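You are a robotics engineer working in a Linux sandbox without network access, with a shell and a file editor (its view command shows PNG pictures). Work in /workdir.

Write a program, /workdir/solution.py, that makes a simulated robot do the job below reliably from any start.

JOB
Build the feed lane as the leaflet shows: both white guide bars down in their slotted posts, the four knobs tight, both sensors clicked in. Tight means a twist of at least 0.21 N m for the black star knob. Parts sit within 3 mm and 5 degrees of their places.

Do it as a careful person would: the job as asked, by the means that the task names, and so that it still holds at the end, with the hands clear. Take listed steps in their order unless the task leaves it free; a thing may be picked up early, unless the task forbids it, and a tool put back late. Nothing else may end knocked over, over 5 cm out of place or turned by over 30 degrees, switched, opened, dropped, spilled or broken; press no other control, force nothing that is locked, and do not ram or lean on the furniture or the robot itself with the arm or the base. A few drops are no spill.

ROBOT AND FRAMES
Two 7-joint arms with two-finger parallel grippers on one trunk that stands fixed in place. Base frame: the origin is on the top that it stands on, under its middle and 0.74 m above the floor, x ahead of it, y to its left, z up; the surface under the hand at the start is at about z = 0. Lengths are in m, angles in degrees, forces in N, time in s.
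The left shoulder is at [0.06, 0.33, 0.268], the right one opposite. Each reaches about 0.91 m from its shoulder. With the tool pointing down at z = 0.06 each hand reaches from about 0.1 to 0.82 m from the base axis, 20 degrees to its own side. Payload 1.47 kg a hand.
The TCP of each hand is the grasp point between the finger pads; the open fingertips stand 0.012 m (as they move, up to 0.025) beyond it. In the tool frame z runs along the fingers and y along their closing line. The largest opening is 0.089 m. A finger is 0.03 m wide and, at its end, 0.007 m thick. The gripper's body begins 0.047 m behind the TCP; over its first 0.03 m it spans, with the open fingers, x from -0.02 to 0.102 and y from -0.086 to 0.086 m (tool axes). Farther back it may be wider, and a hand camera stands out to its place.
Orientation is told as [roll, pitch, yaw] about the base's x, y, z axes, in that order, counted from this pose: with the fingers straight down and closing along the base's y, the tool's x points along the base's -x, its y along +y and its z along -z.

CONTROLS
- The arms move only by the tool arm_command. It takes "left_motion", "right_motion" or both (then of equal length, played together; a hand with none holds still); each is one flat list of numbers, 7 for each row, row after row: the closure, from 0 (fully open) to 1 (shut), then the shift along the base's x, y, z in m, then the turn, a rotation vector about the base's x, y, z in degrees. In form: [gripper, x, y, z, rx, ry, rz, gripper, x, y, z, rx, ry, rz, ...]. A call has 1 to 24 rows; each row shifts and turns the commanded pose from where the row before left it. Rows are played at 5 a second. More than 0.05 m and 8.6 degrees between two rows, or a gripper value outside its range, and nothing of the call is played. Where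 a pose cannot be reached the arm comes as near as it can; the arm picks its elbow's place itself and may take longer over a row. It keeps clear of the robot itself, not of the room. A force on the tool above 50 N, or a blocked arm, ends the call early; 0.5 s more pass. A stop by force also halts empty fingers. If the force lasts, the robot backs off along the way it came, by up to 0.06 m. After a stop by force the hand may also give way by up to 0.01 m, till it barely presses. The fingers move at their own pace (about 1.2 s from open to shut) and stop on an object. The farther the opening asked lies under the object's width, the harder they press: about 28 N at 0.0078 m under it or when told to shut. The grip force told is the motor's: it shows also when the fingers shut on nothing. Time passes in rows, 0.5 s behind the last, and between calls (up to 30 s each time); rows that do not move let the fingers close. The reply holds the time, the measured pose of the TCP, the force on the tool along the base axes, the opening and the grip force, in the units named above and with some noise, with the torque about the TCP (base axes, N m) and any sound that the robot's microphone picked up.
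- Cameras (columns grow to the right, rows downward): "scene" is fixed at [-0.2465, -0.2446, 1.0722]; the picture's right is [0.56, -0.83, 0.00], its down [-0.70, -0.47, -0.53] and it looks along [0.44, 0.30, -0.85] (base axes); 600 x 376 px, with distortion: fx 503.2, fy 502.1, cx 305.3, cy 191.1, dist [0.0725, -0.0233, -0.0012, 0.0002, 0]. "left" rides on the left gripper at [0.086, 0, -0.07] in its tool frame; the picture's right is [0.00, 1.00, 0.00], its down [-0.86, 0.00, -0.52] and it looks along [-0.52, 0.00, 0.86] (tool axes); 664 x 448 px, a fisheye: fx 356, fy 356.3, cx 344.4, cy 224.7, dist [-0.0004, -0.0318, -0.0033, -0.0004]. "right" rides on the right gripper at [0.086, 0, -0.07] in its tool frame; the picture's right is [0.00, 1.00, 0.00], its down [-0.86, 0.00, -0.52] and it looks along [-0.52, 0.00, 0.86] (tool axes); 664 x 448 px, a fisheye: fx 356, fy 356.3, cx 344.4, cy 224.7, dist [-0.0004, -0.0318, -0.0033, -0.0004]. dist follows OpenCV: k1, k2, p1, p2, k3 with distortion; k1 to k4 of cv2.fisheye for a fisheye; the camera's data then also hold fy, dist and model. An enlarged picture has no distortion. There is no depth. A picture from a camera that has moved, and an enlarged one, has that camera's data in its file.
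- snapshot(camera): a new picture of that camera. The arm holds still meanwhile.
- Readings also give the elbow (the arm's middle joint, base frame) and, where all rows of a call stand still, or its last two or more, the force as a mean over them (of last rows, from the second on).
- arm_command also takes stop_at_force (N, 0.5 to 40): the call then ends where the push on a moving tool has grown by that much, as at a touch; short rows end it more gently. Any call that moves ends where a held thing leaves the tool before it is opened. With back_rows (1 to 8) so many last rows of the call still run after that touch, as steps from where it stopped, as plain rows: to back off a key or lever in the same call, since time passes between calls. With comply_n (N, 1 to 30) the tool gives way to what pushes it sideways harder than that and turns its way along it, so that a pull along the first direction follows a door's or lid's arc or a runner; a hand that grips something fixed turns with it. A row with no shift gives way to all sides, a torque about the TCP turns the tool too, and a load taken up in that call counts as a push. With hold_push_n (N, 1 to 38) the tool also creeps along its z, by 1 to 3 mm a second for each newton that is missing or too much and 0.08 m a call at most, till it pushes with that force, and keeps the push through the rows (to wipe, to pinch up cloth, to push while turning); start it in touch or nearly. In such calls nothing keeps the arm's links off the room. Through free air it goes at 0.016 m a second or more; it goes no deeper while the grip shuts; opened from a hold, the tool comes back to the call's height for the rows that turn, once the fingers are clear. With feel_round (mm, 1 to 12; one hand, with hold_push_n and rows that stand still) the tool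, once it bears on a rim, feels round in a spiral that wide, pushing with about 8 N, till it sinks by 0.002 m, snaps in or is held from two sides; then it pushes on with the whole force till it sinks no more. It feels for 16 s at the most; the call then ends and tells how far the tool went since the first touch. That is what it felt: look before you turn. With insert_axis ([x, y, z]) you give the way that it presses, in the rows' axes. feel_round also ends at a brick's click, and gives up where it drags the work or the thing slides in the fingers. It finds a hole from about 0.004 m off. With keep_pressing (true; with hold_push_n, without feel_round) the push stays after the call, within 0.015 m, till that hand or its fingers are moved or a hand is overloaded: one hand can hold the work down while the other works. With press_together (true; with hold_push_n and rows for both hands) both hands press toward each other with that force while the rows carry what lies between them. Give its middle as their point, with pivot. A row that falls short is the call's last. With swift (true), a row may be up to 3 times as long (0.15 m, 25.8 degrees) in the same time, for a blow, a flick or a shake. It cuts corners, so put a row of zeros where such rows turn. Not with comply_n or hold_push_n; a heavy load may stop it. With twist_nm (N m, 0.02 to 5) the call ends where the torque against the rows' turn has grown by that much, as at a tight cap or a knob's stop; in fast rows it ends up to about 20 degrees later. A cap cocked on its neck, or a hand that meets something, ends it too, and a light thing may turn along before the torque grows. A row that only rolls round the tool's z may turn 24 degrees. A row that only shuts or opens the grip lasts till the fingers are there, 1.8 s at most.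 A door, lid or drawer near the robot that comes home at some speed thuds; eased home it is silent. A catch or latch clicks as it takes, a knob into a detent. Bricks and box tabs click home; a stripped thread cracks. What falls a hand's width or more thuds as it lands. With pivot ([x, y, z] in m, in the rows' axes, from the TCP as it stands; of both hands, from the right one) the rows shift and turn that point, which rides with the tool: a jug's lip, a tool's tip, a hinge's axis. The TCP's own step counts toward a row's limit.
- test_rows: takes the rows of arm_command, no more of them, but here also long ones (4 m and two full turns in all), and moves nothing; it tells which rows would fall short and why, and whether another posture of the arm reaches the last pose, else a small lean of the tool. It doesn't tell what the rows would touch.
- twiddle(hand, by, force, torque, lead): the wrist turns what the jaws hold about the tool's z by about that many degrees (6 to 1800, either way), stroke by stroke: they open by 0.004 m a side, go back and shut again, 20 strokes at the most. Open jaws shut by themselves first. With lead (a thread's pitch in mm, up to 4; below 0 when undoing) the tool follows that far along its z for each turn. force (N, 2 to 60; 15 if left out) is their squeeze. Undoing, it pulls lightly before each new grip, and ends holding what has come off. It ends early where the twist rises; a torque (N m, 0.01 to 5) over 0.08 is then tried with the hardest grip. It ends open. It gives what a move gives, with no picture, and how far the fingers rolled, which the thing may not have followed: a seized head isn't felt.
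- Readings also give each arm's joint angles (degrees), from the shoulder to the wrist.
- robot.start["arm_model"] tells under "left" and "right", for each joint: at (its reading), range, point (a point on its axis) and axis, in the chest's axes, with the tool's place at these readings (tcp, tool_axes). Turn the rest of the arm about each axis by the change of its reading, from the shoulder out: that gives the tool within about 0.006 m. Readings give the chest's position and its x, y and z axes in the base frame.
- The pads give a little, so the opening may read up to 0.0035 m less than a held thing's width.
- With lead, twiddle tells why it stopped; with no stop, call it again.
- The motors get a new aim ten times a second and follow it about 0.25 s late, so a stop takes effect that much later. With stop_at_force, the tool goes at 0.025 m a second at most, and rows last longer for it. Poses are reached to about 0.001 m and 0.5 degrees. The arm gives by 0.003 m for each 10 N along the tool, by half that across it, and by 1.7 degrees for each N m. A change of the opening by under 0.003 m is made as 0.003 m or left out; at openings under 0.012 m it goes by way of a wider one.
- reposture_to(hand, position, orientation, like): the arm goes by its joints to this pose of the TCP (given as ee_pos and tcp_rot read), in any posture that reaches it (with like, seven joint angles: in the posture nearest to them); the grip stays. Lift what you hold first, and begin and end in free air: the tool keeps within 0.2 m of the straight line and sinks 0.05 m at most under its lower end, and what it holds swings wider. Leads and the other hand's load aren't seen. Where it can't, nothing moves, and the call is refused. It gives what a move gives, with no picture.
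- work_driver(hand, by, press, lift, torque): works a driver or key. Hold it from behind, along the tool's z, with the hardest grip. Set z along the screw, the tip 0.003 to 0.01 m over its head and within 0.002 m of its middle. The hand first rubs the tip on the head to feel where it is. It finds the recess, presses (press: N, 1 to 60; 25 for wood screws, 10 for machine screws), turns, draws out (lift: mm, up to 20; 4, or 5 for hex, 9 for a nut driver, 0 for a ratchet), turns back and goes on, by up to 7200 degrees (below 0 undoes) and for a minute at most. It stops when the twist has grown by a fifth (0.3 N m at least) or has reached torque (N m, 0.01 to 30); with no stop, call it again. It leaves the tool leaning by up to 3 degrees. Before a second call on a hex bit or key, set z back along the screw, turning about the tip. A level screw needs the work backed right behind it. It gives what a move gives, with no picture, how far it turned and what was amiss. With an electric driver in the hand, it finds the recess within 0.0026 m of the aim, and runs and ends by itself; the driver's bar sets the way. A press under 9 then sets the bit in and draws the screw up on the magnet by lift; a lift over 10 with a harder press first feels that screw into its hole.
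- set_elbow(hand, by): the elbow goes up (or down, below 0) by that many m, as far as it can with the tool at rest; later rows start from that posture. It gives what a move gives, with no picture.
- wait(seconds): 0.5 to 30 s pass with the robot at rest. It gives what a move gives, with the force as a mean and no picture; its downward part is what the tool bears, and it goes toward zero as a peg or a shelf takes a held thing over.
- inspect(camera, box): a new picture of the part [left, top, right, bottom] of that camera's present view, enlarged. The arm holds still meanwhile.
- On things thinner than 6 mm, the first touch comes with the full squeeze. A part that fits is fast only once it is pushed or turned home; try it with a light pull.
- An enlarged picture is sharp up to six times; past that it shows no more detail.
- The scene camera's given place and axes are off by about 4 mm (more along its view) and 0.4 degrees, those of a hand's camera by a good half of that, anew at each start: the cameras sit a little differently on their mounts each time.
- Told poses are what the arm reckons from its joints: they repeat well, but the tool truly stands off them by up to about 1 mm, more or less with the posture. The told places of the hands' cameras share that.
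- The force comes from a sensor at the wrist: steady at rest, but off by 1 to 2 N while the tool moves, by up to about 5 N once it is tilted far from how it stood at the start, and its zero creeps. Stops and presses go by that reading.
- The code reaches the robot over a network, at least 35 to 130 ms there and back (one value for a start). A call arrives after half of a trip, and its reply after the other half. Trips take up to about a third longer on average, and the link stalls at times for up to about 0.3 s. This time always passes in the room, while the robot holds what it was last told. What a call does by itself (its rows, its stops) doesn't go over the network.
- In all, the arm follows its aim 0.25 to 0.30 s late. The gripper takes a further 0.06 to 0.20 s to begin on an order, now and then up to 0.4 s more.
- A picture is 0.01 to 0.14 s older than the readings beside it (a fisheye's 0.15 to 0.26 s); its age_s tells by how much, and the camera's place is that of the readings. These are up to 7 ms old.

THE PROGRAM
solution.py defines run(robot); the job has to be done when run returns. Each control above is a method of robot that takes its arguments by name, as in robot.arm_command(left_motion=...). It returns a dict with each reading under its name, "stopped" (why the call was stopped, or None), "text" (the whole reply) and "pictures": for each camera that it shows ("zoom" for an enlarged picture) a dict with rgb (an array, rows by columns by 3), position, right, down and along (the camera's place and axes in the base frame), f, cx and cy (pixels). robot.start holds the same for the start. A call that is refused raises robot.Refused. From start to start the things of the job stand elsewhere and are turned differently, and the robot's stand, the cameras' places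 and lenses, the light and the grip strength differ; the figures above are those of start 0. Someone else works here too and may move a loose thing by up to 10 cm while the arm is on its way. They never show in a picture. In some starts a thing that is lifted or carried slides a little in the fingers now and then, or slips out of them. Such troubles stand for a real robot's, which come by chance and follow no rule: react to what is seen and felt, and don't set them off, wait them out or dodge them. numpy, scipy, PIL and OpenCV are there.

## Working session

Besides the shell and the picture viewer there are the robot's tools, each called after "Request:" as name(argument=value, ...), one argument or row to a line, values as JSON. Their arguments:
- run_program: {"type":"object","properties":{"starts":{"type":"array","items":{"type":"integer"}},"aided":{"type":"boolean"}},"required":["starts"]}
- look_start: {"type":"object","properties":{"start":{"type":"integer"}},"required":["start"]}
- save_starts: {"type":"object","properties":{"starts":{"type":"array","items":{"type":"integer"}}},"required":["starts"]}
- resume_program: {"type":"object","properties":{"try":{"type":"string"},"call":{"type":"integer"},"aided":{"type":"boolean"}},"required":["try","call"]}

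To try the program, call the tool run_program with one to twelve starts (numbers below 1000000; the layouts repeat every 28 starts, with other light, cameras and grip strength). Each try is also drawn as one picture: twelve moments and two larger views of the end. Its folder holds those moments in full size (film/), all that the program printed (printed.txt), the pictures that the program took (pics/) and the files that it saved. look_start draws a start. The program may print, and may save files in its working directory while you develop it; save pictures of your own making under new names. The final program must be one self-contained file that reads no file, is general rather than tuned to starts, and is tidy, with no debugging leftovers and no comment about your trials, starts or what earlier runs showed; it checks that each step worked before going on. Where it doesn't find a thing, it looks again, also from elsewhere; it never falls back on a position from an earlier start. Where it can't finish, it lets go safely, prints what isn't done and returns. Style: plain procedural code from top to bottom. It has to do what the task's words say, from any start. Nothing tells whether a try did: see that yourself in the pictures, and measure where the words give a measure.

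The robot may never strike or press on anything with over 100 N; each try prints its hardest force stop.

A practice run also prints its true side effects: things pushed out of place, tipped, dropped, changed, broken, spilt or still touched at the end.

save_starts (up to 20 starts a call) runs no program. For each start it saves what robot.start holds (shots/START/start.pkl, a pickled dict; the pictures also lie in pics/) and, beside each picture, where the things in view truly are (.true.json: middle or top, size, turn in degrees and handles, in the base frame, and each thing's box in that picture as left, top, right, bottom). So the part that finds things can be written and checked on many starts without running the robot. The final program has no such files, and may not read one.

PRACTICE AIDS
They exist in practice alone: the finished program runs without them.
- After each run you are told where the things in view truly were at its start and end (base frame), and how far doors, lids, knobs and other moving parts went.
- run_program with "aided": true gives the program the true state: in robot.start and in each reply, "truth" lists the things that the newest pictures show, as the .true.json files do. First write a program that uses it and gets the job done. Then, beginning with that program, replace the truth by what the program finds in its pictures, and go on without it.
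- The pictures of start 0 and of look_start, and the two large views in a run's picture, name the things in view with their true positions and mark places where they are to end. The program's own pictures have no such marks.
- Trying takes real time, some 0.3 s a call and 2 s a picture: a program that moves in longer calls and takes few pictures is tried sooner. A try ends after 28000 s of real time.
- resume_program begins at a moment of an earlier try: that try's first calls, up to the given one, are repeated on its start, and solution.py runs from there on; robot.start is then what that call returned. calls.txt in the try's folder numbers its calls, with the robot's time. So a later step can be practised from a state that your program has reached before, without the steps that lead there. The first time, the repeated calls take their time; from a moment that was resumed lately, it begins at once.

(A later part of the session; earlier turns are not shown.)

```bash
cd /workdir; ls; wc -l src/*.py solution.py dbg.py; cat build.sh
```

```text
__pycache__
armfit.py
bak
build.sh
dbg.py
dev.py
devp.py
e1.py
e10.py
e2.py
e3.py
e4.py
e5.py
e6.py
e7.py
e8.py
e9.py
ed.py
explib.py
iktest.py
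kin0.py
kv.py
layouts
lib.py
mastm.py
mont.py
mounts.pkl
o1.txt
o2.txt
offl.py
pics
pl.sh
plate_fit.pkl
ra.pkl
rb.pkl
rc.pkl
rd.pkl
runs
self16.pkl
shots
solution.py
src
start0
t1.py
t10.py
t11.py
t12.py
t13.py
t14.py
t15.py
t16.py
t17.py
t18.py
t19.py
t2.py
t20.py
t21.py
t3.py
t4.py
t5.py
t6.py
t7.py
t8.py
t9.py
t_col.py
t_self.py
tri.py
truths.py
    65 src/a_geom.py
   194 src/b_arm.py
   278 src/c_move.py
   111 src/d_models.py
   162 src/e_see.py
   232 src/f_find.py
   166 src/g_parts.py
   304 src/h_plan.py
   451 src/i_work.py
  2017 solution.py
    54 dbg.py
  4034 total
#!/bin/bash
# build.sh            dev build        build.sh RUN CALL [extra.py]   resume build       build.sh final
cd /workdir
cat src/[a-z]_*.py dbg.py > lib.py
if [ "$1" == final ]; then cat src/[a-z]_*.py | grep -v '  # dbg$' > solution.py
elif [ -n "$2" ]; then (cat lib.py; echo "CALL = $2"; echo "STATE = '$(cat runs/$1/state_$2.b64)'"; [ -n "$3" ] && cat $3) > solution.py
else (cat lib.py; [ -n "$1" ] && cat $1) > solution.py; fi
python3 -m py_compile solution.py
```

```bash
cd /workdir; cat src/a_geom.py src/b_arm.py src/c_move.py
```

```text
"""Builds the feed lane: finds the plate and the parts with the hand cameras, then fits
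strips, stop block, posts, guide bars, bridges, knobs and sensors in the leaflet's order."""
from itertools import product
from types import SimpleNamespace

import cv2
import numpy as np
from scipy.optimize import least_squares
from scipy.spatial.transform import Rotation

HANDS = ("left", "right")
cell = SimpleNamespace()        # the robot, its last reply and all that is known about the bench
inv, norm = np.linalg.inv, np.linalg.norm


# ------------------------------------------------------------------ poses (4 x 4 matrices)

def pose(shift=(0, 0, 0), turn=(0, 0, 0)):
    """A pose from a shift (m) and a rotation vector (degrees)."""
    T = np.eye(4)
    T[:3, :3] = Rotation.from_rotvec(turn, degrees=True).as_matrix()
    T[:3, 3] = shift
    return T


def flat(x=0.0, y=0.0, z=0.0, yaw=0.0):
    return pose((x, y, z), (0, 0, yaw))


def carry(T, points):
    return np.asarray(points) @ T[:3, :3].T + T[:3, 3]


def turn_between(A, B):
    """The rotation vector (base axes, degrees) that turns A into B."""
    return Rotation.from_matrix(B[:3, :3] @ A[:3, :3].T).as_rotvec(degrees=True)


def apart(A, B):
    return norm(B[:3, 3] - A[:3, 3]), norm(turn_between(A, B))


def nudged(T, shift=(0, 0, 0), turn=(0, 0, 0)):
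    """T shifted along, and turned on the spot about, the base axes."""
    N = pose(turn=turn) @ T
    N[:3, 3] = T[:3, 3] + shift
    return N


def raised(T, height):
    return nudged(T, (0, 0, height))


def between(A, B, step, angle):
    """Poses on the straight way from A (left out) to B."""
    shift, turn = B[:3, 3] - A[:3, 3], turn_between(A, B)
    n = int(max(1, np.ceil(norm(shift) / step), np.ceil(norm(turn) / angle)))
    return [nudged(A, shift * k / n, turn * k / n) for k in range(1, n + 1)]


def unit(v):
    return v / np.maximum(norm(v, axis=-1, keepdims=True), 1e-12)


DOWN = pose(turn=(0, 180, 0))   # the tool at orientation [0, 0, 0]


# ------------------------------------------------------------------ the robot's shape

# Capsules (link, end, end, radius) with all joints at zero; x, inward, z from the shoulder.
ARM_CAPSULES = [
    (0, (0, 0, -0.265), (0, 0, 0), 0.05),
    (2, (0, 0.03, 0), (0, 0.076, 0), 0.048),
    (2, (0, 0.076, 0), (0, 0.076, 0.105), 0.048),
    (2, (0, 0.076, 0.105), (0, 0, 0.11), 0.047),
    (2, (0, 0, 0.11), (0, 0, 0.19), 0.046),
    (3, (0, 0, 0.19), (0.025, 0.028, 0.27), 0.045),
    (3, (0.0525, 0.028, 0.293), (0.0525, -0.03, 0.293), 0.044),
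    (4, (0.0525, -0.075, 0.293), (-0.025, -0.072, 0.375), 0.042),
    (4, (-0.025, -0.072, 0.375), (-0.025, 0, 0.38), 0.042),
    (4, (-0.025, 0, 0.38), (-0.025, 0, 0.48), 0.041),
    (5, (-0.025, 0, 0.48), (-0.025, -0.06, 0.56), 0.034),
    (5, (-0.025, -0.06, 0.59), (-0.025, -0.055, 0.6355), 0.036),
    (6, (-0.025, 0, 0.6355), (-0.101, 0, 0.66), 0.041),
    (6, (-0.101, 0, 0.645), (-0.101, 0, 0.725), 0.040)]
# The camera mast between the arms, in the base frame.
MAST_CAPSULES = [((0, 0, 0), (0, 0, 0.02), 0.054), ((0, 0, 0.05), (0, 0, 0.08), 0.036),
                 *(((0.02, y, 0.102), (0.064, y, 0.102), 0.012) for y in (-0.017, 0, 0.017)),
                 ((-0.085, 0, 0.105), (0, 0, 0.102), 0.033), ((0, 0, 0.12), (-0.16, 0, 0.73), 0.022),
                 ((-0.16, 0, 0.73), (-0.16, 0, 0.85), 0.022), ((-0.13, -0.04, 0.84), (-0.13, 0.04, 0.84), 0.055)]
# The gripper's housing and camera as spheres (x, y, z, radius) in the tool frame.
HOUSING = np.array([(0, 0, -0.128, 0.041), (0, 0.016, -0.097, 0.035), (0, -0.016, -0.097, 0.035),
                    (0, -0.033, -0.067, 0.023), (0, -0.011, -0.067, 0.023), (0, 0.011, -0.067, 0.023),
                    (0, 0.033, -0.067, 0.023), (-0.045, 0, -0.105, 0.025), (0.06, 0, -0.105, 0.013),
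                    (0.089, 0, -0.077, 0.021)])
FULL_GAP = 0.0888
PAIRS_APART = {0: 4, 2: 5, 3: 6, 4: 7}      # link: the first later link that can meet it


def beads(a, b, radius):
    points = np.linspace(a, b, int(np.ceil(norm(np.subtract(a, b)) / (0.8 * radius))) + 1)
    return np.c_[points, np.full(len(points), radius)]


def tip_reach(gap):
    """How far the fingertips stand beyond the TCP; the fingers swing on 55 mm links."""
    return np.sqrt(0.055 ** 2 - (gap / 2 - 0.009) ** 2) - 0.0302


def finger_spheres(gap):
    tip = tip_reach(gap)
    rows = [(x, r, back, r) for back, r, xs in ((0.0035, 0.0035, (-0.012, -0.004, 0.004, 0.012)),
                                                (0.010, 0.005, (-0.011, 0, 0.011)),
                                                (0.019, 0.007, (-0.009, 0, 0.009)),
                                                (0.031, 0.0095, (-0.007, 0.007)),
                                                (0.045, 0.013, (-0.004, 0.004))) for x in xs]
    rows += [(0, 0.024, 0.062, 0.016), (0, 0.024, 0.083, 0.016)]
    return np.array([(x, side * (gap / 2 + out), tip - back, r) for x, out, back, r in rows for side in (-1, 1)])


def build_arm(hand):
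    """Joint axes, tool and body spheres of one arm, with all joints turned back to zero."""
    told = cell.robot.start["arm_model"][hand]
    chest = np.array(cell.robot.start["chest position"])
    T, points, axes = np.eye(4), [], []
    for point, axis, angle in zip(told["point"] + chest, unit(np.array(told["axis"])), told["at"]):
        points.append(carry(T, point))
        axes.append(T[:3, :3] @ axis)
        T = T @ pose(point, -angle * axis) @ pose(-point)
    tool = pose(told["tcp"] + chest)
    tool[:3, :3] = Rotation.from_matrix(np.array(told["tool_axes"]).T).as_matrix()
    mirror = np.array([1, -np.sign(points[0][1]), 1])
    groups = [(link, beads(points[0] + mirror * a, points[0] + mirror * b, r)) for link, a, b, r in ARM_CAPSULES]
    return SimpleNamespace(points=np.array(points), axes=np.array(axes), tool=T @ tool,
                           limits=np.array(told["range"], float), spheres=np.vstack([s for _, s in groups]),
                           links=np.concatenate([[link] * len(s) for link, s in groups]))


def link_poses(hand, Q):
    """How each link has moved from its zero place, for postures Q (n x 7, degrees)."""
    arm, a = cell.arms[hand], np.radians(Q)[..., None, None]
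    K = np.cross(np.eye(3), arm.axes[:, None])
    steps = np.tile(np.eye(4), (len(Q), 8, 1, 1))
    R = np.eye(3) + np.sin(a) * K + (1 - np.cos(a)) * (K @ K)
    steps[:, 1:, :3, :3] = R
    steps[:, 1:, :3, 3] = arm.points - (R @ arm.points[..., None])[..., 0]
    for k in range(2, 8):
        steps[:, k] = steps[:, k - 1] @ steps[:, k]
    return steps


def tool_poses(hand, Q):
    return link_poses(hand, np.atleast_2d(Q))[:, 7] @ cell.arms[hand].tool


def step_toward(hand, Q, T, damping):
    """One least-norm step of postures Q toward tool pose T, and the error before it."""
    arm, links = cell.arms[hand], link_poses(hand, Q)
    tool = links[:, 7] @ arm.tool
    axes = (links[:, :7, :3, :3] @ arm.axes[..., None])[..., 0]
    points = (links[:, :7, :3, :3] @ arm.points[..., None])[..., 0] + links[:, :7, :3, 3]
    J = np.concatenate([np.cross(axes, tool[:, None, :3, 3] - points), 0.3 * axes], axis=2)
    error = np.c_[T[:3, 3] - tool[:, :3, 3],
                  0.3 * Rotation.from_matrix(T[:3, :3] @ tool[:, :3, :3].transpose(0, 2, 1)).as_rotvec()]
    pull = np.linalg.solve(J.transpose(0, 2, 1) @ J + damping ** 2 * np.eye(6), error[..., None])
    step = np.degrees((J @ pull)[..., 0])
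    return step / np.maximum(1, np.abs(step).max(axis=1, keepdims=True) / 25), norm(error, axis=1)


def postures_for(hand, T, count):
    """Postures that reach tool pose T: from the present one and from scattered ones."""
    arm = cell.arms[hand]
    low, high = arm.limits[:, 0] + 5, arm.limits[:, 1] - 5
    reach = T[:3, 3] - arm.points[0]
    facing = np.degrees(np.arctan2(reach[1], reach[0])) * arm.axes[0, 2]
    Q = np.array([facing, -10, 0, 115, 0, 70, 0]) + cell.rng.normal(size=(count, 7)) * (35, 30, 35, 25, 25, 25, 90)
    Q[count // 2:] = cell.rng.uniform((-175, -100, -175, 60, -175, -60, -175), (175, 60, 175, 175, 175, 120, 175),
                                      (count - count // 2, 7))
    Q[0] = joints(hand)
    for damping in [0.05] * 16 + [0.01] * 14:
        step, error = step_toward(hand, Q, T, damping)
        Q += step
        Q[:, ::2] = (Q[:, ::2] + 180) % 360 - 180
        Q[:, 1::2] = np.clip(Q[:, 1::2], low[1::2], high[1::2])
    return Q[(error < 5e-4) & (Q >= low).all(axis=1) & (Q <= high).all(axis=1) & (Q[:, 3] > 30)]


def follow(hand, Q, poses):
    """The postures that the arm takes along straight moves through the poses (steps x n x 7),
    and for which of the starting postures Q that goes smoothly."""
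    limits = cell.arms[hand].limits
    way, smooth = [Q], np.ones(len(Q), bool)
    for A, B in zip(poses, poses[1:]):
        for T in between(A, B, 0.012, 6):
            before = Q
            for _ in range(2):
                step, error = step_toward(hand, Q, T, 0.004)
                Q = Q + step
            smooth &= (error < 0.002) & (np.abs(Q - before).max(axis=1) < 14) & (Q[:, 3] > 29)
            smooth &= ((Q > limits[:, 0] + 3) & (Q < limits[:, 1] - 3)).all(axis=1)
            way.append(Q)
    return np.array(way), smooth


def hand_spheres(gap, load=None):
    """The gripper, and what it holds, as spheres in the tool frame."""
    return np.vstack([HOUSING, finger_spheres(gap)] + ([] if load is None else [load]))


def body_spheres(hand, Q, gripper):
    """Middles (n x spheres x 3), radii and link numbers of the whole arm in postures Q."""
    arm, links = cell.arms[hand], link_poses(hand, Q)
    local = np.vstack([arm.spheres[:, :3], carry(arm.tool, gripper[:, :3])])
    owner = np.r_[arm.links, np.full(len(gripper), 7)]
    middles = np.empty((len(Q), len(local), 3))
    for k in np.unique(owner):
        middles[:, owner == k] = local[owner == k] @ links[:, k, :3, :3].transpose(0, 2, 1) + links[:, k, None, :3, 3]
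    return middles, np.r_[arm.spheres[:, 3], gripper[:, 3]], owner


def present_spheres(hand, loaded=True):
    gripper = present_gripper(hand) if loaded else hand_spheres(finger_gap(hand))
    middles, radii, owner = body_spheres(hand, joints(hand)[None], gripper)
    return np.c_[middles[0], radii], owner


def sphere_gap(A, ra, B, rb):
    squared = (A ** 2).sum(-1)[..., :, None] + (B ** 2).sum(-1)[..., None, :] - 2 * A @ np.swapaxes(B, -1, -2)
    return (np.sqrt(np.maximum(squared, 0)) - ra[:, None] - rb).min(axis=(-1, -2))


def box_gaps(points, boxes):
    """Signed distance from each point to the nearest of the boxes, each a (pose, half sizes)."""
    gaps = np.full(points.shape[:-1], 1.0)
    for T, half in boxes:
        near = np.abs(points[..., 2] - T[2, 3]) < np.abs(T[2, :3]) @ half + 0.12
        if near.any():
            d = np.abs((points[near] - T[:3, 3]) @ T[:3, :3]) - half
            gaps[near] = np.minimum(gaps[near], norm(np.maximum(d, 0), axis=-1) + np.minimum(d.max(axis=-1), 0))
    return gaps


def room_gaps(points, boxes):
    """Distance to the walls, the bench top and the boxes."""
    return np.minimum.reduce([cell.wall_x - points[..., 0], points[..., 1] - cell.wall_y, points[..., 2],
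                              box_gaps(points, boxes)])


def clearances(hand, Q, gripper, boxes, others):
    """Room to spare in postures Q: of the links and of the hand to the surroundings, and of both
    to the robot itself. `others` are the spheres of the mast and the other arm."""
    middles, radii, owner = body_spheres(hand, Q, gripper)
    free = room_gaps(middles, boxes) - radii
    moving = owner > 0
    own = [sphere_gap(middles[:, moving], radii[moving], others[:, :3], others[:, 3])]
    for link, later in PAIRS_APART.items():
        own.append(sphere_gap(middles[:, owner == link], radii[owner == link],
                              middles[:, owner >= later], radii[owner >= later]))
    return free[:, moving & (owner < 7)].min(axis=1), free[:, owner == 7].min(axis=1), np.min(own, axis=0)


# ------------------------------------------------------------------ moving

LINK_ROOM, SELF_ROOM, TRAVEL_ROOM = 0.018, 0.023, 0.02
MAST_LEEWAY = (0, 0, 0, 0.011)      # the mast needs less room than the arms keep from each other
# For each joint: the range in which the arm works easily, and how many degrees outside it count as one unit of cost.
EASY = np.array([(-130, 130, 15), (-55, 55, 12), (-90, 90, 60), (35, 162, 6), (-80, 80, 30), (20, 120, 12), (-160, 160, 10)])
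PARKINGS = np.array([(0, -20, 0, 105, 0, 95, 0), (-45, -20, 0, 105, 0, 95, 0), (-85, -20, 0, 105, 0, 95, 0),
                     (0, -25, 0, 60, 0, 100, 0), (20, -20, -20, 40, 0, 60, 0), (60, -18, -60, 35, 0, 30, 0),
                     (90, -40, 0, 45, 0, 45, 0), (100, 15, 70, 40, 0, 45, 0), (160, 25, 0, 50, 0, 60, 0)], float)


class Trouble(Exception):
    """A step did not go as planned."""


class Refusal(Trouble):
    """The robot would not do a call, and nothing moved."""


def other(hand):
    return HANDS[hand == "left"]


def joints(hand):
    return np.array(cell.reply[hand + "_joint angles"], float)


def tcp(hand):
    T = pose(cell.reply[hand + "_ee_pos"])
    T[:3, :3] = Rotation.from_euler("xyz", cell.reply[hand + "_tcp_rot"], degrees=True).as_matrix() @ DOWN[:3, :3]
    return T


def finger_gap(hand):
    return cell.reply[hand + "_finger_gap"]


def force(hand):
    return np.array(cell.reply.get(hand + "_mean force", cell.reply[hand + "_wrist_force"]), float)


def torque(hand):
    return np.array(cell.reply[hand + "_torque"], float)


def call(control, **arguments):
    """Runs a control that gives readings, and tells why it was stopped, if it was."""
    try:
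        cell.reply = getattr(cell.robot, control)(**arguments)
    except cell.robot.Refused as refusal:
        raise Refusal(f"{control} was refused: {refusal}") from None
    return cell.reply["stopped"]


def rows_through(hand, poses, step, angle):
    rows, A = [], cell.aim[hand]
    for B in poses:
        for T in between(A, B, step, angle):
            rows.append([cell.closure[hand], *(T[:3, 3] - A[:3, 3]), *turn_between(A, T)])
            A = T
    return rows


def play(hand, rows, **options):
    """Plays rows, keeps track of the commanded pose, and tells why they were stopped, if they were."""
    for first in range(0, len(rows), 24):
        batch, aim = np.array(rows[first:first + 24]), cell.aim[hand]
        stopped = call("arm_command", **{hand + "_motion": batch.ravel().tolist()}, **options)
        for row in batch:
            aim = nudged(aim, row[1:4], row[4:])
        now = tcp(hand)
        trust = 0.75 if not stopped and apart(aim, now)[0] < 0.0015 and "hold_push_n" not in options else 0
        cell.aim[hand] = nudged(now, trust * (aim[:3, 3] - now[:3, 3]), trust * turn_between(now, aim))
        if stopped:
            return stopped
    return None


def still(hand, count=1):
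    return [[cell.closure[hand], 0, 0, 0, 0, 0, 0]] * count


def glide(hand, *poses, step=0.03, slack=0.006):
    """Straight moves through free air."""
    stopped = play(hand, rows_through(hand, poses, step, 8) + still(hand))
    if stopped or apart(tcp(hand), poses[-1])[0] > slack:
        log("SHORT", joints(hand), (tcp(hand) - poses[-1])[:3, 3] * 1000, force(hand), extras())  # dbg
        raise Trouble(stopped or "the arm fell short of its aim")


def set_gap(hand, gap):
    cell.closure[hand] = float(np.clip(1 - gap / FULL_GAP, 0, 1))
    play(hand, still(hand))


def other_spheres(hand, movable=False):
    """The mast and the other arm; of an arm that may yet make way, only its column."""
    spheres, owner = present_spheres(other(hand))
    spheres[:, 3] += 0.005
    return np.vstack([cell.mast - MAST_LEEWAY, spheres[owner == 0] if movable else spheres])


def awkwardness(Q):
    return (np.maximum(np.maximum(EASY[:, 0] - Q, Q - EASY[:, 1]), 0) / EASY[:, 2]).sum(axis=-1)


def ways_along(hand, Q, move, others, slack=0.0):
    """The clear ways (n x steps x 7) through a move's poses that begin at postures Q, and the cost of each."""
    gripper = hand_spheres(move.gap)
    ways, smooth = follow(hand, Q, move.poses)
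    ways = ways[:, smooth].transpose(1, 0, 2)
    if not len(ways):
        return ways, np.zeros(0)
    links, _, own = (c.reshape(len(ways), -1).min(axis=1)
                     for c in clearances(hand, ways.reshape(-1, 7), gripper, move.boxes, others))
    cost = awkwardness(ways).max(axis=1) + 40 * np.maximum(0.06 - links, 0) + 80 * np.maximum(0.04 - own, 0)
    clear = (links > LINK_ROOM - slack) & (own > SELF_ROOM - slack)
    return ways[clear], cost[clear]


def plan_route(hand, move, near=None):
    """The best postures for a move: straight stretches through its poses with the fingers at its gap,
    clear of its boxes. None if there are none."""
    gripper, others = hand_spheres(move.gap), other_spheres(hand, movable=True)
    middles = np.array([carry(T, gripper[:, :3]) for T in move.poses])
    if (room_gaps(middles, move.boxes) - gripper[:, 3]).min() < 0.0005 or wrist_reach(hand, move).max() > 0.72:
        return None
    Q = postures_for(hand, move.poses[0], 48)
    if len(Q):
        links, _, own = clearances(hand, Q, gripper, move.boxes, others)
        Q = Q[(links > LINK_ROOM) & (own > SELF_ROOM)]
    ways, costs = ways_along(hand, Q, move, others) if len(Q) else ((), ())
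    if not len(ways):
        return None
    effort = np.abs(ways[:, 0] - (joints(hand) if near is None else near)) @ (1, 1, 1, 1, 1.5, 1, 0.3) / 150
    best = np.argmin(costs + effort + np.abs(ways[:, 0, [2, 4]]).sum(axis=1) / 150)
    return SimpleNamespace(hand=hand, move=move, way=ways[best], cost=costs[best])


def wrist_reach(hand, move):
    return norm([carry(T, (0, 0, -0.247)) - cell.arms[hand].points[0] for T in move.poses], axis=1)


def joint_line(a, b):
    return np.linspace(a, b, int(np.abs((b - a) * (1, 1, 1, 1, 0.7, 0.7, 0.5)).max() / 2.5) + 2)


def plan_travel(hand, goal, detour):
    """A clear way by the joints to posture `goal`: straight, else by two trees that grow together."""
    start, gripper, boxes, others = joints(hand), present_gripper(hand), travel_boxes(), other_spheres(hand)
    ends = np.array([start, goal])
    at_ends = np.array(clearances(hand, ends, gripper, boxes, others)) - 0.003
    wanted = np.array([[LINK_ROOM + 0.008], [TRAVEL_ROOM], [SELF_ROOM + 0.006]])
    if at_ends[2, 1] < 0:
        raise Trouble("the robot is in its own way")
    slant = np.degrees(np.arccos(np.clip(-tool_poses(hand, ends)[:, 2, 2], -1, 1))).max()
    most_slant = slant + 50 if cell.held[hand] else 181

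    def clear(Q):
        from_ends = np.abs(Q[:, None] - ends).max(axis=2)
        needed = np.minimum(wanted, (at_ends[:, None] + 0.001 * from_ends).min(axis=2))
        upright = -tool_poses(hand, Q)[:, 2, 2] > np.cos(np.radians(min(most_slant, 180))) - 1e-6
        return (np.array(clearances(hand, Q, gripper, boxes, others)) >= needed).all(axis=0) & upright

    def grow(tree, target):
        nearest = min(range(len(tree)), key=lambda k: norm((tree[k][0] - target)[:6]))
        line = joint_line(tree[nearest][0], target)
        good = int(np.cumprod(clear(line)).sum())
        if good == len(line) or good > 4:
            tree.append((line[-1] if good == len(line) else line[good - 3], nearest))
        return good == len(line)

    def branch(tree):
        k, way = len(tree) - 1, []
        while k is not None:
            way.append(tree[k][0])
            k = tree[k][1]
        return way

    trees, limits = ([(start, None)], [(goal, None)]), cell.arms[hand].limits - (-6, 6)
    limits[3, 0] = 32
    for _ in range(40 if detour else 1):
        corners = [np.clip((start + goal) / 2 + cell.rng.normal(size=7) * 25, *limits.T)] * detour + [goal]
        if all(clear(joint_line(a, b)).all() for a, b in zip([start] + corners, corners)):
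            return corners
    for attempt in range(700):
        a, b = trees[attempt % 2], trees[1 - attempt % 2]
        sample = start + cell.rng.uniform() * (goal - start) + cell.rng.normal(size=7) * min(12 + attempt / 3, 70)
        size = len(a)
        grow(a, np.clip(sample, *limits.T))
        if len(a) > size and grow(b, a[-1][0]):
            way = branch(trees[0])[::-1] + branch(trees[1])[1:]
            break
    else:
        raise Trouble("no clear way for the arm")
    for _ in range(2):
        points = np.vstack([way[0]] + [np.linspace(p, q, 5)[1:] for p, q in zip(way, way[1:])])
        k, way = 0, [points[0]]
        while k < len(points) - 1:
            k = next(j for j in range(len(points) - 1, k, -1)
                     if j == k + 1 or clear(joint_line(points[k], points[j])).all())
            way.append(points[k])
        way.reverse()
    return way[1:]


def reposture(hand, posture):
    T = tool_poses(hand, posture)[0]
    angles = Rotation.from_matrix(T[:3, :3] @ DOWN[:3, :3].T).as_euler("xyz", degrees=True)
    stopped = call("reposture_to", hand=hand, position=T[:3, 3].tolist(), orientation=angles.tolist(),
                   like=posture.tolist())
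    cell.aim[hand] = tcp(hand) if stopped else T
    if stopped:
        raise Trouble(stopped)


def go_by_joints(hand, corners, stride):
    """Follows a planned way in short legs, for as long as the arm keeps to it."""
    for corner in corners:
        start = joints(hand)
        legs = int(np.abs((corner - start) * (1, 1, 1, 1, 0.7, 0.7, 0.35)).max() / stride) + 1
        for posture in np.linspace(start, corner, legs + 1)[1:]:
            before = joints(hand)  # dbg
            try:
                reposture(hand, posture)
            except Refusal:
                log("REFUSED", hand, joints(hand), posture, joints(other(hand)))  # dbg
                return
            if posture_error(hand, posture) > 0.04:
                log("STRAYED", hand, before, posture, joints(hand), posture_error(hand, posture))  # dbg
                return


def travel(hand, goal, good_enough):
    """Takes the tool to where a posture has it, until the posture that the arm ends in is good enough.
    Where the robot does not follow the plan, it goes by other ways and in shorter legs."""
    for attempt in range(5):
        go_by_joints(hand, plan_travel(hand, goal, detour=attempt > 1), 25 if attempt else 50)
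        distance, angle = apart(tcp(hand), tool_poses(hand, goal)[0])
        if distance < 0.005 and angle < 3 and good_enough():
            return
        log("again", hand, goal, joints(hand), distance, angle)  # dbg
    raise Trouble("the arm did not take the planned posture")


def posture_error(hand, posture):
    """How far any part of the arm is from where that posture would have it."""
    middles = body_spheres(hand, np.array([joints(hand), posture]), HOUSING)[0]
    return norm(middles[0] - middles[1], axis=1).max()


def make_way(hand, way, sight):
    """Parks the other arm if it stands near the postures that this one is about to take, or in its sight."""
    idle, gripper = other(hand), present_gripper(hand)
    middles, radii, owner = body_spheres(hand, np.vstack([joint_line(joints(hand), way[0])[::3], way[::2]]), gripper)
    swept, radii = middles[:, owner > 0].reshape(-1, 3), np.tile(radii[owner > 0], len(middles))
    swept, radii = np.vstack([swept, sight[:, :3]]), np.r_[radii, sight[:, 3] - 0.04]
    Q = np.vstack([joints(idle), PARKINGS])
    Q[:, 6] = Q[0, 6]
    parked, sizes, owner = body_spheres(idle, Q, present_gripper(idle))
    room = np.array([sphere_gap(p[owner > 0], sizes[owner > 0], swept, radii) for p in parked])
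    cost = np.abs(Q - Q[0]).sum(axis=1) / 200 - 100 * np.minimum(room, 0.06)
    spare = np.min(clearances(idle, Q[1:], present_gripper(idle), travel_boxes(), other_spheres(idle)), axis=0)
    best = np.argmin(np.where(np.r_[True, spare > 0.028], cost, np.inf))
    if best:
        travel(idle, Q[best], lambda: posture_error(idle, Q[best]) < 0.08)


def go_to(route, sight=np.zeros((0, 4))):
    """Brings the arm to the beginning of a route, in a posture from which it can follow it."""
    hand = route.hand
    cell.trying = hand, route.move.tool
    if not cell.held[hand] and finger_gap(hand) > route.move.gap + 0.003:
        set_gap(hand, route.move.gap)
    make_way(hand, route.way, sight)
    travel(hand, route.way[0], lambda: len(ways_along(hand, joints(hand)[None], route.move, other_spheres(hand), 0.006)[0]))
```

```bash
cd /workdir; cat src/d_models.py src/e_see.py
```

```text
# ------------------------------------------------------------------ the things' shapes

def rectangle(x, y, half_x, half_y):
    return np.array([(-1, -1), (1, -1), (1, 1), (-1, 1)]) * (half_x, half_y) + (x, y)


def circle(x, y, radius, lobes=0.0):
    angles = np.linspace(0, 2 * np.pi, 36, endpoint=False)
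    return (radius + lobes * np.cos(6 * angles))[:, None] * np.c_[np.cos(angles), np.sin(angles)] + (x, y)


def edge(a, b):
    """Samples along an edge: place, step to the next sample, and a normal that stays zero
    for an edge which is seen from every side."""
    count = int(norm(np.subtract(b, a)) / 0.00203) + 1
    step = np.subtract(b, a) / count
    return np.c_[a + (np.arange(count)[:, None] + 0.5) * step, np.tile(step, (count, 1)), np.zeros((count, 3))]


def rim(outline, z):
    return np.vstack([edge((*a, z), (*b, z)) for a, b in zip(outline, np.roll(outline, -1, axis=0))])


def uprights(outline, low, high):
    return np.vstack([edge((*corner, low), (*corner, high)) for corner in outline])


def flanks(x, y, radius, low, high):
    """The two lines that outline a cylinder; they are moved out to its sides for each view."""
    lines = [edge((x, y, low), (x, y, high)) for _ in range(2)]
    lines[0][:, 6], lines[1][:, 6] = radius, -radius
    return np.vstack(lines)


def prism(outline, low, high):
    """A convex solid as planes (normal, offset), slightly shrunk so as not to hide its own edges."""
    normals = unit((np.roll(outline, -1, axis=0) - outline) @ [[0, -1], [1, 0]])
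    planes = np.c_[normals, np.zeros(len(outline)), (normals * outline).sum(axis=1)]
    return np.vstack([planes, (0, 0, 1, high), (0, 0, -1, -low)]) - (0, 0, 0, 0.0001)


def cuboid(half):
    outline = rectangle(0, 0, *half[:2])
    return [rim(outline, half[2]), rim(outline, -half[2]), uprights(outline, -half[2], half[2])], \
           [prism(outline, -half[2], half[2])]


def shape(half, colour, edges, solids, rests=((0, 0, 0),), spins=None):
    """`rests` are the turns in which it can lie; a round thing has `spins`, the turns about its z worth trying."""
    edges = np.vstack(edges)
    return SimpleNamespace(half=np.array(half), colour=colour, edges=edges, solids=solids, rests=rests, spins=spins,
                           span=norm(edges[:, :3], axis=1).max() + 0.015)


PLATE_TOP, POCKET_FLOOR, STUD_TOP = 0.016, 0.011, 0.145
CORNERS = rectangle(0, 0, 1, 1)
STUDS = CORNERS * (0.052, 0.166)


def plate_shape():
    outlines = [rectangle(*c, 0.0178, 0.0208) for c in CORNERS * (0.052, 0.159)]
    outlines += [rectangle(x, 0, 0.0098, 0.1208) for x in (-0.02, 0.02)]
    outlines += [rectangle(0, -0.165, 0.0278, 0.0118), rectangle(0, 0, 0.0819, 0.1999)]
    edges = [rim(o, PLATE_TOP) for o in outlines] + [rim(circle(*c, 0.0047), 0.0189) for c in CORNERS * (0.073, 0.191)]
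    for c in STUDS:
        edges += [rim(circle(*c, 0.003), STUD_TOP), flanks(*c, 0.004, 0.127, STUD_TOP - 0.001)]
    solids = [prism(circle(*c, 0.0039)[::3], 0, STUD_TOP - 0.001) for c in STUDS] + [prism(outlines[-1], 0, PLATE_TOP)]
    return shape((0.082, 0.2, PLATE_TOP), "dark", edges, solids)


def post_shape(side=0.0132, back=0.0075):
    outline = np.array([(-0.02, -0.017), (0.02, -0.017), (0.02, -side), (back, -side), (back, side), (0.02, side),
                        (0.02, 0.017), (-0.02, 0.017)])
    edges = [rim(o, z) for o in (outline, circle(-0.007, 0, 0.0048)) for z in (-0.0525, 0.0525)]
    walls = [rectangle((back - 0.02) / 2, 0, (back + 0.02) / 2, 0.017)]
    walls += [rectangle(0, s * (0.017 + side) / 2, 0.02, (0.017 - side) / 2) for s in (-1, 1)]
    return shape((0.02, 0.017, 0.0525), "light", edges + [uprights(outline, -0.0525, 0.0525)],
                 [prism(o, -0.0525, 0.0525) for o in walls])


def knob_shape():
    edges = [rim(circle(0, 0, 0.01385, 0.0008), 0.012), rim(circle(0, 0, 0.005)[::6], 0.012)]
    edges += [rim(circle(0, 0, 0.0157, 0.0008), z) for z in (0.0098, -0.001)]
    solids = [prism(circle(0, 0, 0.0164)[::6], -0.001, 0.0098), prism(circle(0, 0, 0.0146)[::6], -0.001, 0.012)]
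    return shape((0.0155, 0.0155, 0.012), "dark", edges, solids, spins=(0, 20, 40))


def sensor_shape():
    steps = ((0.009, -0.0262, -0.003), (0.013, -0.003, 0.002), (0.0105, 0.002, 0.0262))
    edges = [e for r, low, high in steps[1:]        # the stem mirrors its surroundings and shows no true edges
             for e in (rim(circle(0, 0, r), low), rim(circle(0, 0, r), high), flanks(0, 0, r, low, high))]
    return shape((0.013, 0.013, 0.027), "orange", edges, [prism(circle(0, 0, r)[::2], low, high) for r, low, high in steps],
                 rests=((0, 0, 0), (0, 90, 0)), spins=(0,))


def box_shape(half, colour, holes=(), rests=((0, 0, 0),)):
    """A box, with holes (x, y, radius) that go through it from the top."""
    edges, solids = cuboid(half)
    return shape(half, colour, edges + [rim(circle(*h), z) for h in holes for z in (-half[2], half[2])], solids, rests)


PLATE = plate_shape()
LEAFLET = box_shape((0.07, 0.222, 0.158), None)
FINGER = box_shape((0.017, 0.007, 0.031), None)
SHAPES = {"plate": PLATE, "post": post_shape(), "knob": knob_shape(), "sensor": sensor_shape(),
          "strip": box_shape((0.12, 0.009, 0.008), "green"), "block": box_shape((0.0108, 0.0268, 0.0273), "red"),
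          "bar": box_shape((0.1495, 0.0108, 0.049), "light"),
          "bridge": box_shape((0.022, 0.07, 0.006), "blue", [(0, -0.052, 0.0048), (0, 0.052, 0.0048), (0, 0, 0.0096)]),
          "holder": box_shape((0.046, 0.019, 0.0145), "grey", [(-0.025, 0, 0.01), (0.025, 0, 0.01)])}


# ------------------------------------------------------------------ pictures

def camera_pose(data):
    T = np.eye(4)
    T[:3] = np.array([data["right"], data["down"], data["along"], data["position"]], float).T
    return T


def read_picture(hand, data):
    """A hand camera's picture, with the camera's corrected pose and what of the robot is in the way."""
    gap = finger_gap(hand)
    return SimpleNamespace(
        hand=hand, rgb=np.asarray(data["rgb"], np.float32), pose=camera_pose(data) @ cell.mount[hand], tool=tcp(hand),
        f=np.array([data["f"], data.get("fy", data["f"])]), middle=np.array([data["cx"], data["cy"]]),
        fisheye=data.get("dist"), spheres=np.vstack([cell.mast] + [present_spheres(h, False)[0] for h in HANDS]),
        fingers=[(FINGER, tcp(hand) @ pose((0, side * (gap / 2 + 0.006), tip_reach(gap) - 0.029))) for side in (-1, 1)],
        slopes=None, colours=None)


def snapshot(hand):
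    return read_picture(hand, cell.robot.snapshot(camera=hand)["pictures"][hand])


def lens_at(hand, tool):
    """The hand's camera as it would stand with the tool at that pose."""
    lens = cell.lens[hand]
    return SimpleNamespace(**{**vars(lens), "pose": tool @ inv(lens.tool) @ lens.pose})


def enlargement(hand, points):
    """An enlarged picture that covers the points."""
    height, width = cell.lens[hand].rgb.shape[:2]
    pixels = np.clip(project(lens_at(hand, tcp(hand)), points), 0, (width, height))
    size = np.clip(np.ptp(pixels, axis=0).max() + 20, 120, height)
    corner = np.clip((pixels.min(axis=0) + pixels.max(axis=0) - size) / 2, 0, (width - size, height - size))
    box = [int(v) for v in (*corner, *(corner + size))]
    return read_picture(hand, cell.robot.inspect(camera=hand, box=box)["pictures"]["zoom"])


def project(picture, points):
    local = (np.asarray(points) - picture.pose[:3, 3]) @ picture.pose[:3, :3]
    if picture.fisheye is None:
        return local[..., :2] / np.maximum(local[..., 2:], 1e-3) * picture.f + picture.middle
    off = norm(local[..., :2], axis=-1, keepdims=True) + 1e-12
    angle = np.arctan2(off, local[..., 2:])
    bent = np.where(angle < 1.2, angle * np.polyval([*picture.fisheye[::-1], 1], angle ** 2), 9)
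    return local[..., :2] / off * bent * picture.f + picture.middle


def sample(image, pixels):
    """The image at pixels (rows x columns x 2); zero outside it."""
    return cv2.remap(image, np.clip(pixels, -9, 9999).astype(np.float32), None, cv2.INTER_LINEAR)


def behind_solid(points, eye, planes):
    """Which points a convex solid hides from the eye."""
    here, there = points @ planes[:, :3].T - planes[:, 3], planes[:, :3] @ eye - planes[:, 3]
    crossing = here / np.where(here == there, 1e-12, here - there)
    enter = np.where(here > 0, np.where(there > 0, 9, crossing), 0).max(axis=1)
    return enter < np.where((here <= 0) & (there > 0), crossing, 1).min(axis=1)


def behind_spheres(points, eye, spheres):
    spheres = spheres[norm(spheres[:, :3] - eye, axis=1) > spheres[:, 3] + 0.014]
    rays, toward = points - eye, spheres[:, :3] - eye
    along = np.clip(unit(rays) @ toward.T, 0, norm(rays, axis=1, keepdims=True))
    return ((toward ** 2).sum(axis=1) - 2 * along * (unit(rays) @ toward.T) + along ** 2 < spheres[:, 3] ** 2).any(axis=1)


def hidden(points, eye, things):
    """Which points the things, each a (shape, pose), hide from the eye."""
    mask = np.zeros(len(points), bool)
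    for form, T in things:
        near = norm(np.cross(unit(points - eye), T[:3, 3] - eye), axis=1) < form.span
        for planes in form.solids if near.any() else ():
            mask[near] |= behind_solid(carry(inv(T), points[near]), carry(inv(T), eye), planes)
    return mask


def visible_edges(picture, form, T, things):
    """Places and steps, in the shape's frame, of the edge samples that the picture can show."""
    eye = picture.pose[:3, 3]
    points, steps, radii = form.edges[:, :3], form.edges[:, 3:6], form.edges[:, 6:7]
    points = points + radii * unit(np.cross(steps, carry(inv(T), eye) - points))
    pixels = project(picture, carry(T, points))
    keep = ((pixels > 4) & (pixels < np.array(picture.rgb.shape[1::-1]) - 5)).all(axis=1)
    placed = carry(T, points[keep])
    keep[keep] = ~(behind_spheres(placed, eye, picture.spheres) |
                   hidden(placed, eye, [(form, T), *things, *picture.fingers]))
    return points[keep], steps[keep]


def edge_candidates(picture, pixels, normals, reach):
    """Offsets (pixels) and strengths of the clearest brightness or colour steps across each sample."""
    if picture.slopes is None:
        smooth = cv2.GaussianBlur(picture.rgb, (0, 0), 1.0)
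        picture.slopes = [cv2.Sobel(smooth, -1, *d, scale=1 / 8) for d in ((1, 0), (0, 1))] + [smooth.mean(axis=2)]
    offsets = np.arange(-reach, reach + 1.0)
    gx, gy, level = (sample(image, pixels[:, None] + offsets[:, None] * normals[:, None]) for image in picture.slopes)
    nx, ny = normals[:, None, None, 0], normals[:, None, None, 1]
    across, along = norm(gx * nx + gy * ny, axis=2), norm(gy * nx - gx * ny, axis=2)
    before, here, after = across[:, :-2], across[:, 1:-1], across[:, 2:]
    contrast = (np.maximum(across - along - 0.5, 0) / (level + 25))[:, 1:-1] * (here > before) * (here >= after)
    where = offsets[1:-1] + np.clip((before - after) / np.minimum(2 * (before - 2 * here + after), -1e-6), -1, 1)
    best = np.argsort(-contrast, axis=1)[:, :4]
    contrast = np.take_along_axis(contrast, best, axis=1)
    return np.take_along_axis(where, best, axis=1), contrast / (contrast + 0.03)


def measure(form, pictures, place, values, spread, reach, things):
    """For each visible edge sample: how it moves with the values, where steps lie near it (both
    in m), their strengths, the sample's weight and the size of a pixel there."""
    rows = []
    for picture in pictures:
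        T = place(values)
        points, steps = visible_edges(picture, form, T, things)
        if not len(points):
            continue
        pixels = project(picture, carry(T, points))
        tangents = project(picture, carry(T, points + steps)) - pixels
        normals = unit(tangents) @ [[0, 1], [-1, 0]]
        grain = norm(carry(T, points) - picture.pose[:3, 3], axis=1) / picture.f[0]
        moves = [((project(picture, carry(place(values + d), points)) - pixels) * normals).sum(axis=1)
                 for d in 0.01 * np.diag(spread)]
        where, strength = edge_candidates(picture, pixels, normals, int(min(reach / np.median(grain), 70)) + 4)
        rows.append((100 * np.transpose(moves) * grain[:, None], where * grain[:, None], strength,
                     np.minimum(norm(tangents, axis=1) / 5, 1), grain))
    return [np.concatenate(column) for column in zip(*rows)]


def fit_edges(form, pictures, place, spread, reach, things=(), starts=24):
    """Fits values, expected near zero within `spread`, so that the shape at place(values)
    lies on the edges in the pictures. Also tells what share of its visible edges is borne out (edges that alone
    fix a value count more), that share among the edges that fix each value, and how doubtful each value remains."""
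    spread = np.array(spread, float)
    values, support = np.zeros(len(spread)), 0.0
    for reach, starts in ((reach, starts), (reach / 4, 1), (0.0005, 1)):
        seen = measure(form, pictures, place, values, spread, reach, things)
        if not seen or seen[3].sum() < 4:
            return values, 0.0, 0 * spread, spread
        moves, where, strength, weight, grain = seen
        finest = np.maximum(0.7 * grain, 0.00015)
        trust = weight * min(0.3, 60 / weight.sum())
        guesses = cell.rng.normal(size=(starts, len(spread))) * (np.arange(starts) > 0)[:, None]
        for width in np.geomspace(reach / 4, 0.0001, 10):
            width = np.maximum(width, finest)
            misses = where - (guesses @ moves.T)[..., None]
            match = strength * np.exp(-0.5 * (misses / width[:, None]) ** 2)
            share = match / (match.sum(axis=2, keepdims=True) + 0.25) * (trust / width ** 2)[:, None]
            stiffness = (moves.T * share.sum(axis=2)[:, None]) @ moves + np.eye(len(spread))
            pull = (share * misses).sum(axis=2) @ moves - guesses - values / spread
            guesses = guesses + np.linalg.solve(stiffness, pull[..., None])[..., 0]
        full = (moves.T * trust / finest ** 2) @ moves + np.eye(len(spread))
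        leverage = weight * ((moves @ inv(full)) * moves).sum(axis=1) / finest ** 2
        supports = match.max(axis=2) @ (weight / weight.sum() + leverage / leverage.sum()) / 2
        best = np.argmax(supports - 0.002 * ((guesses + values / spread) ** 2).sum(axis=1))
        values, support = values + guesses[best] * spread, supports[best]
    fixing = moves.T ** 2 * trust / finest ** 2
    shares = (fixing @ match[best].max(axis=1) + 1) / (fixing.sum(axis=1) + 1)
    return values, support, shares, spread * np.sqrt(np.diag(inv(stiffness[best])))
```

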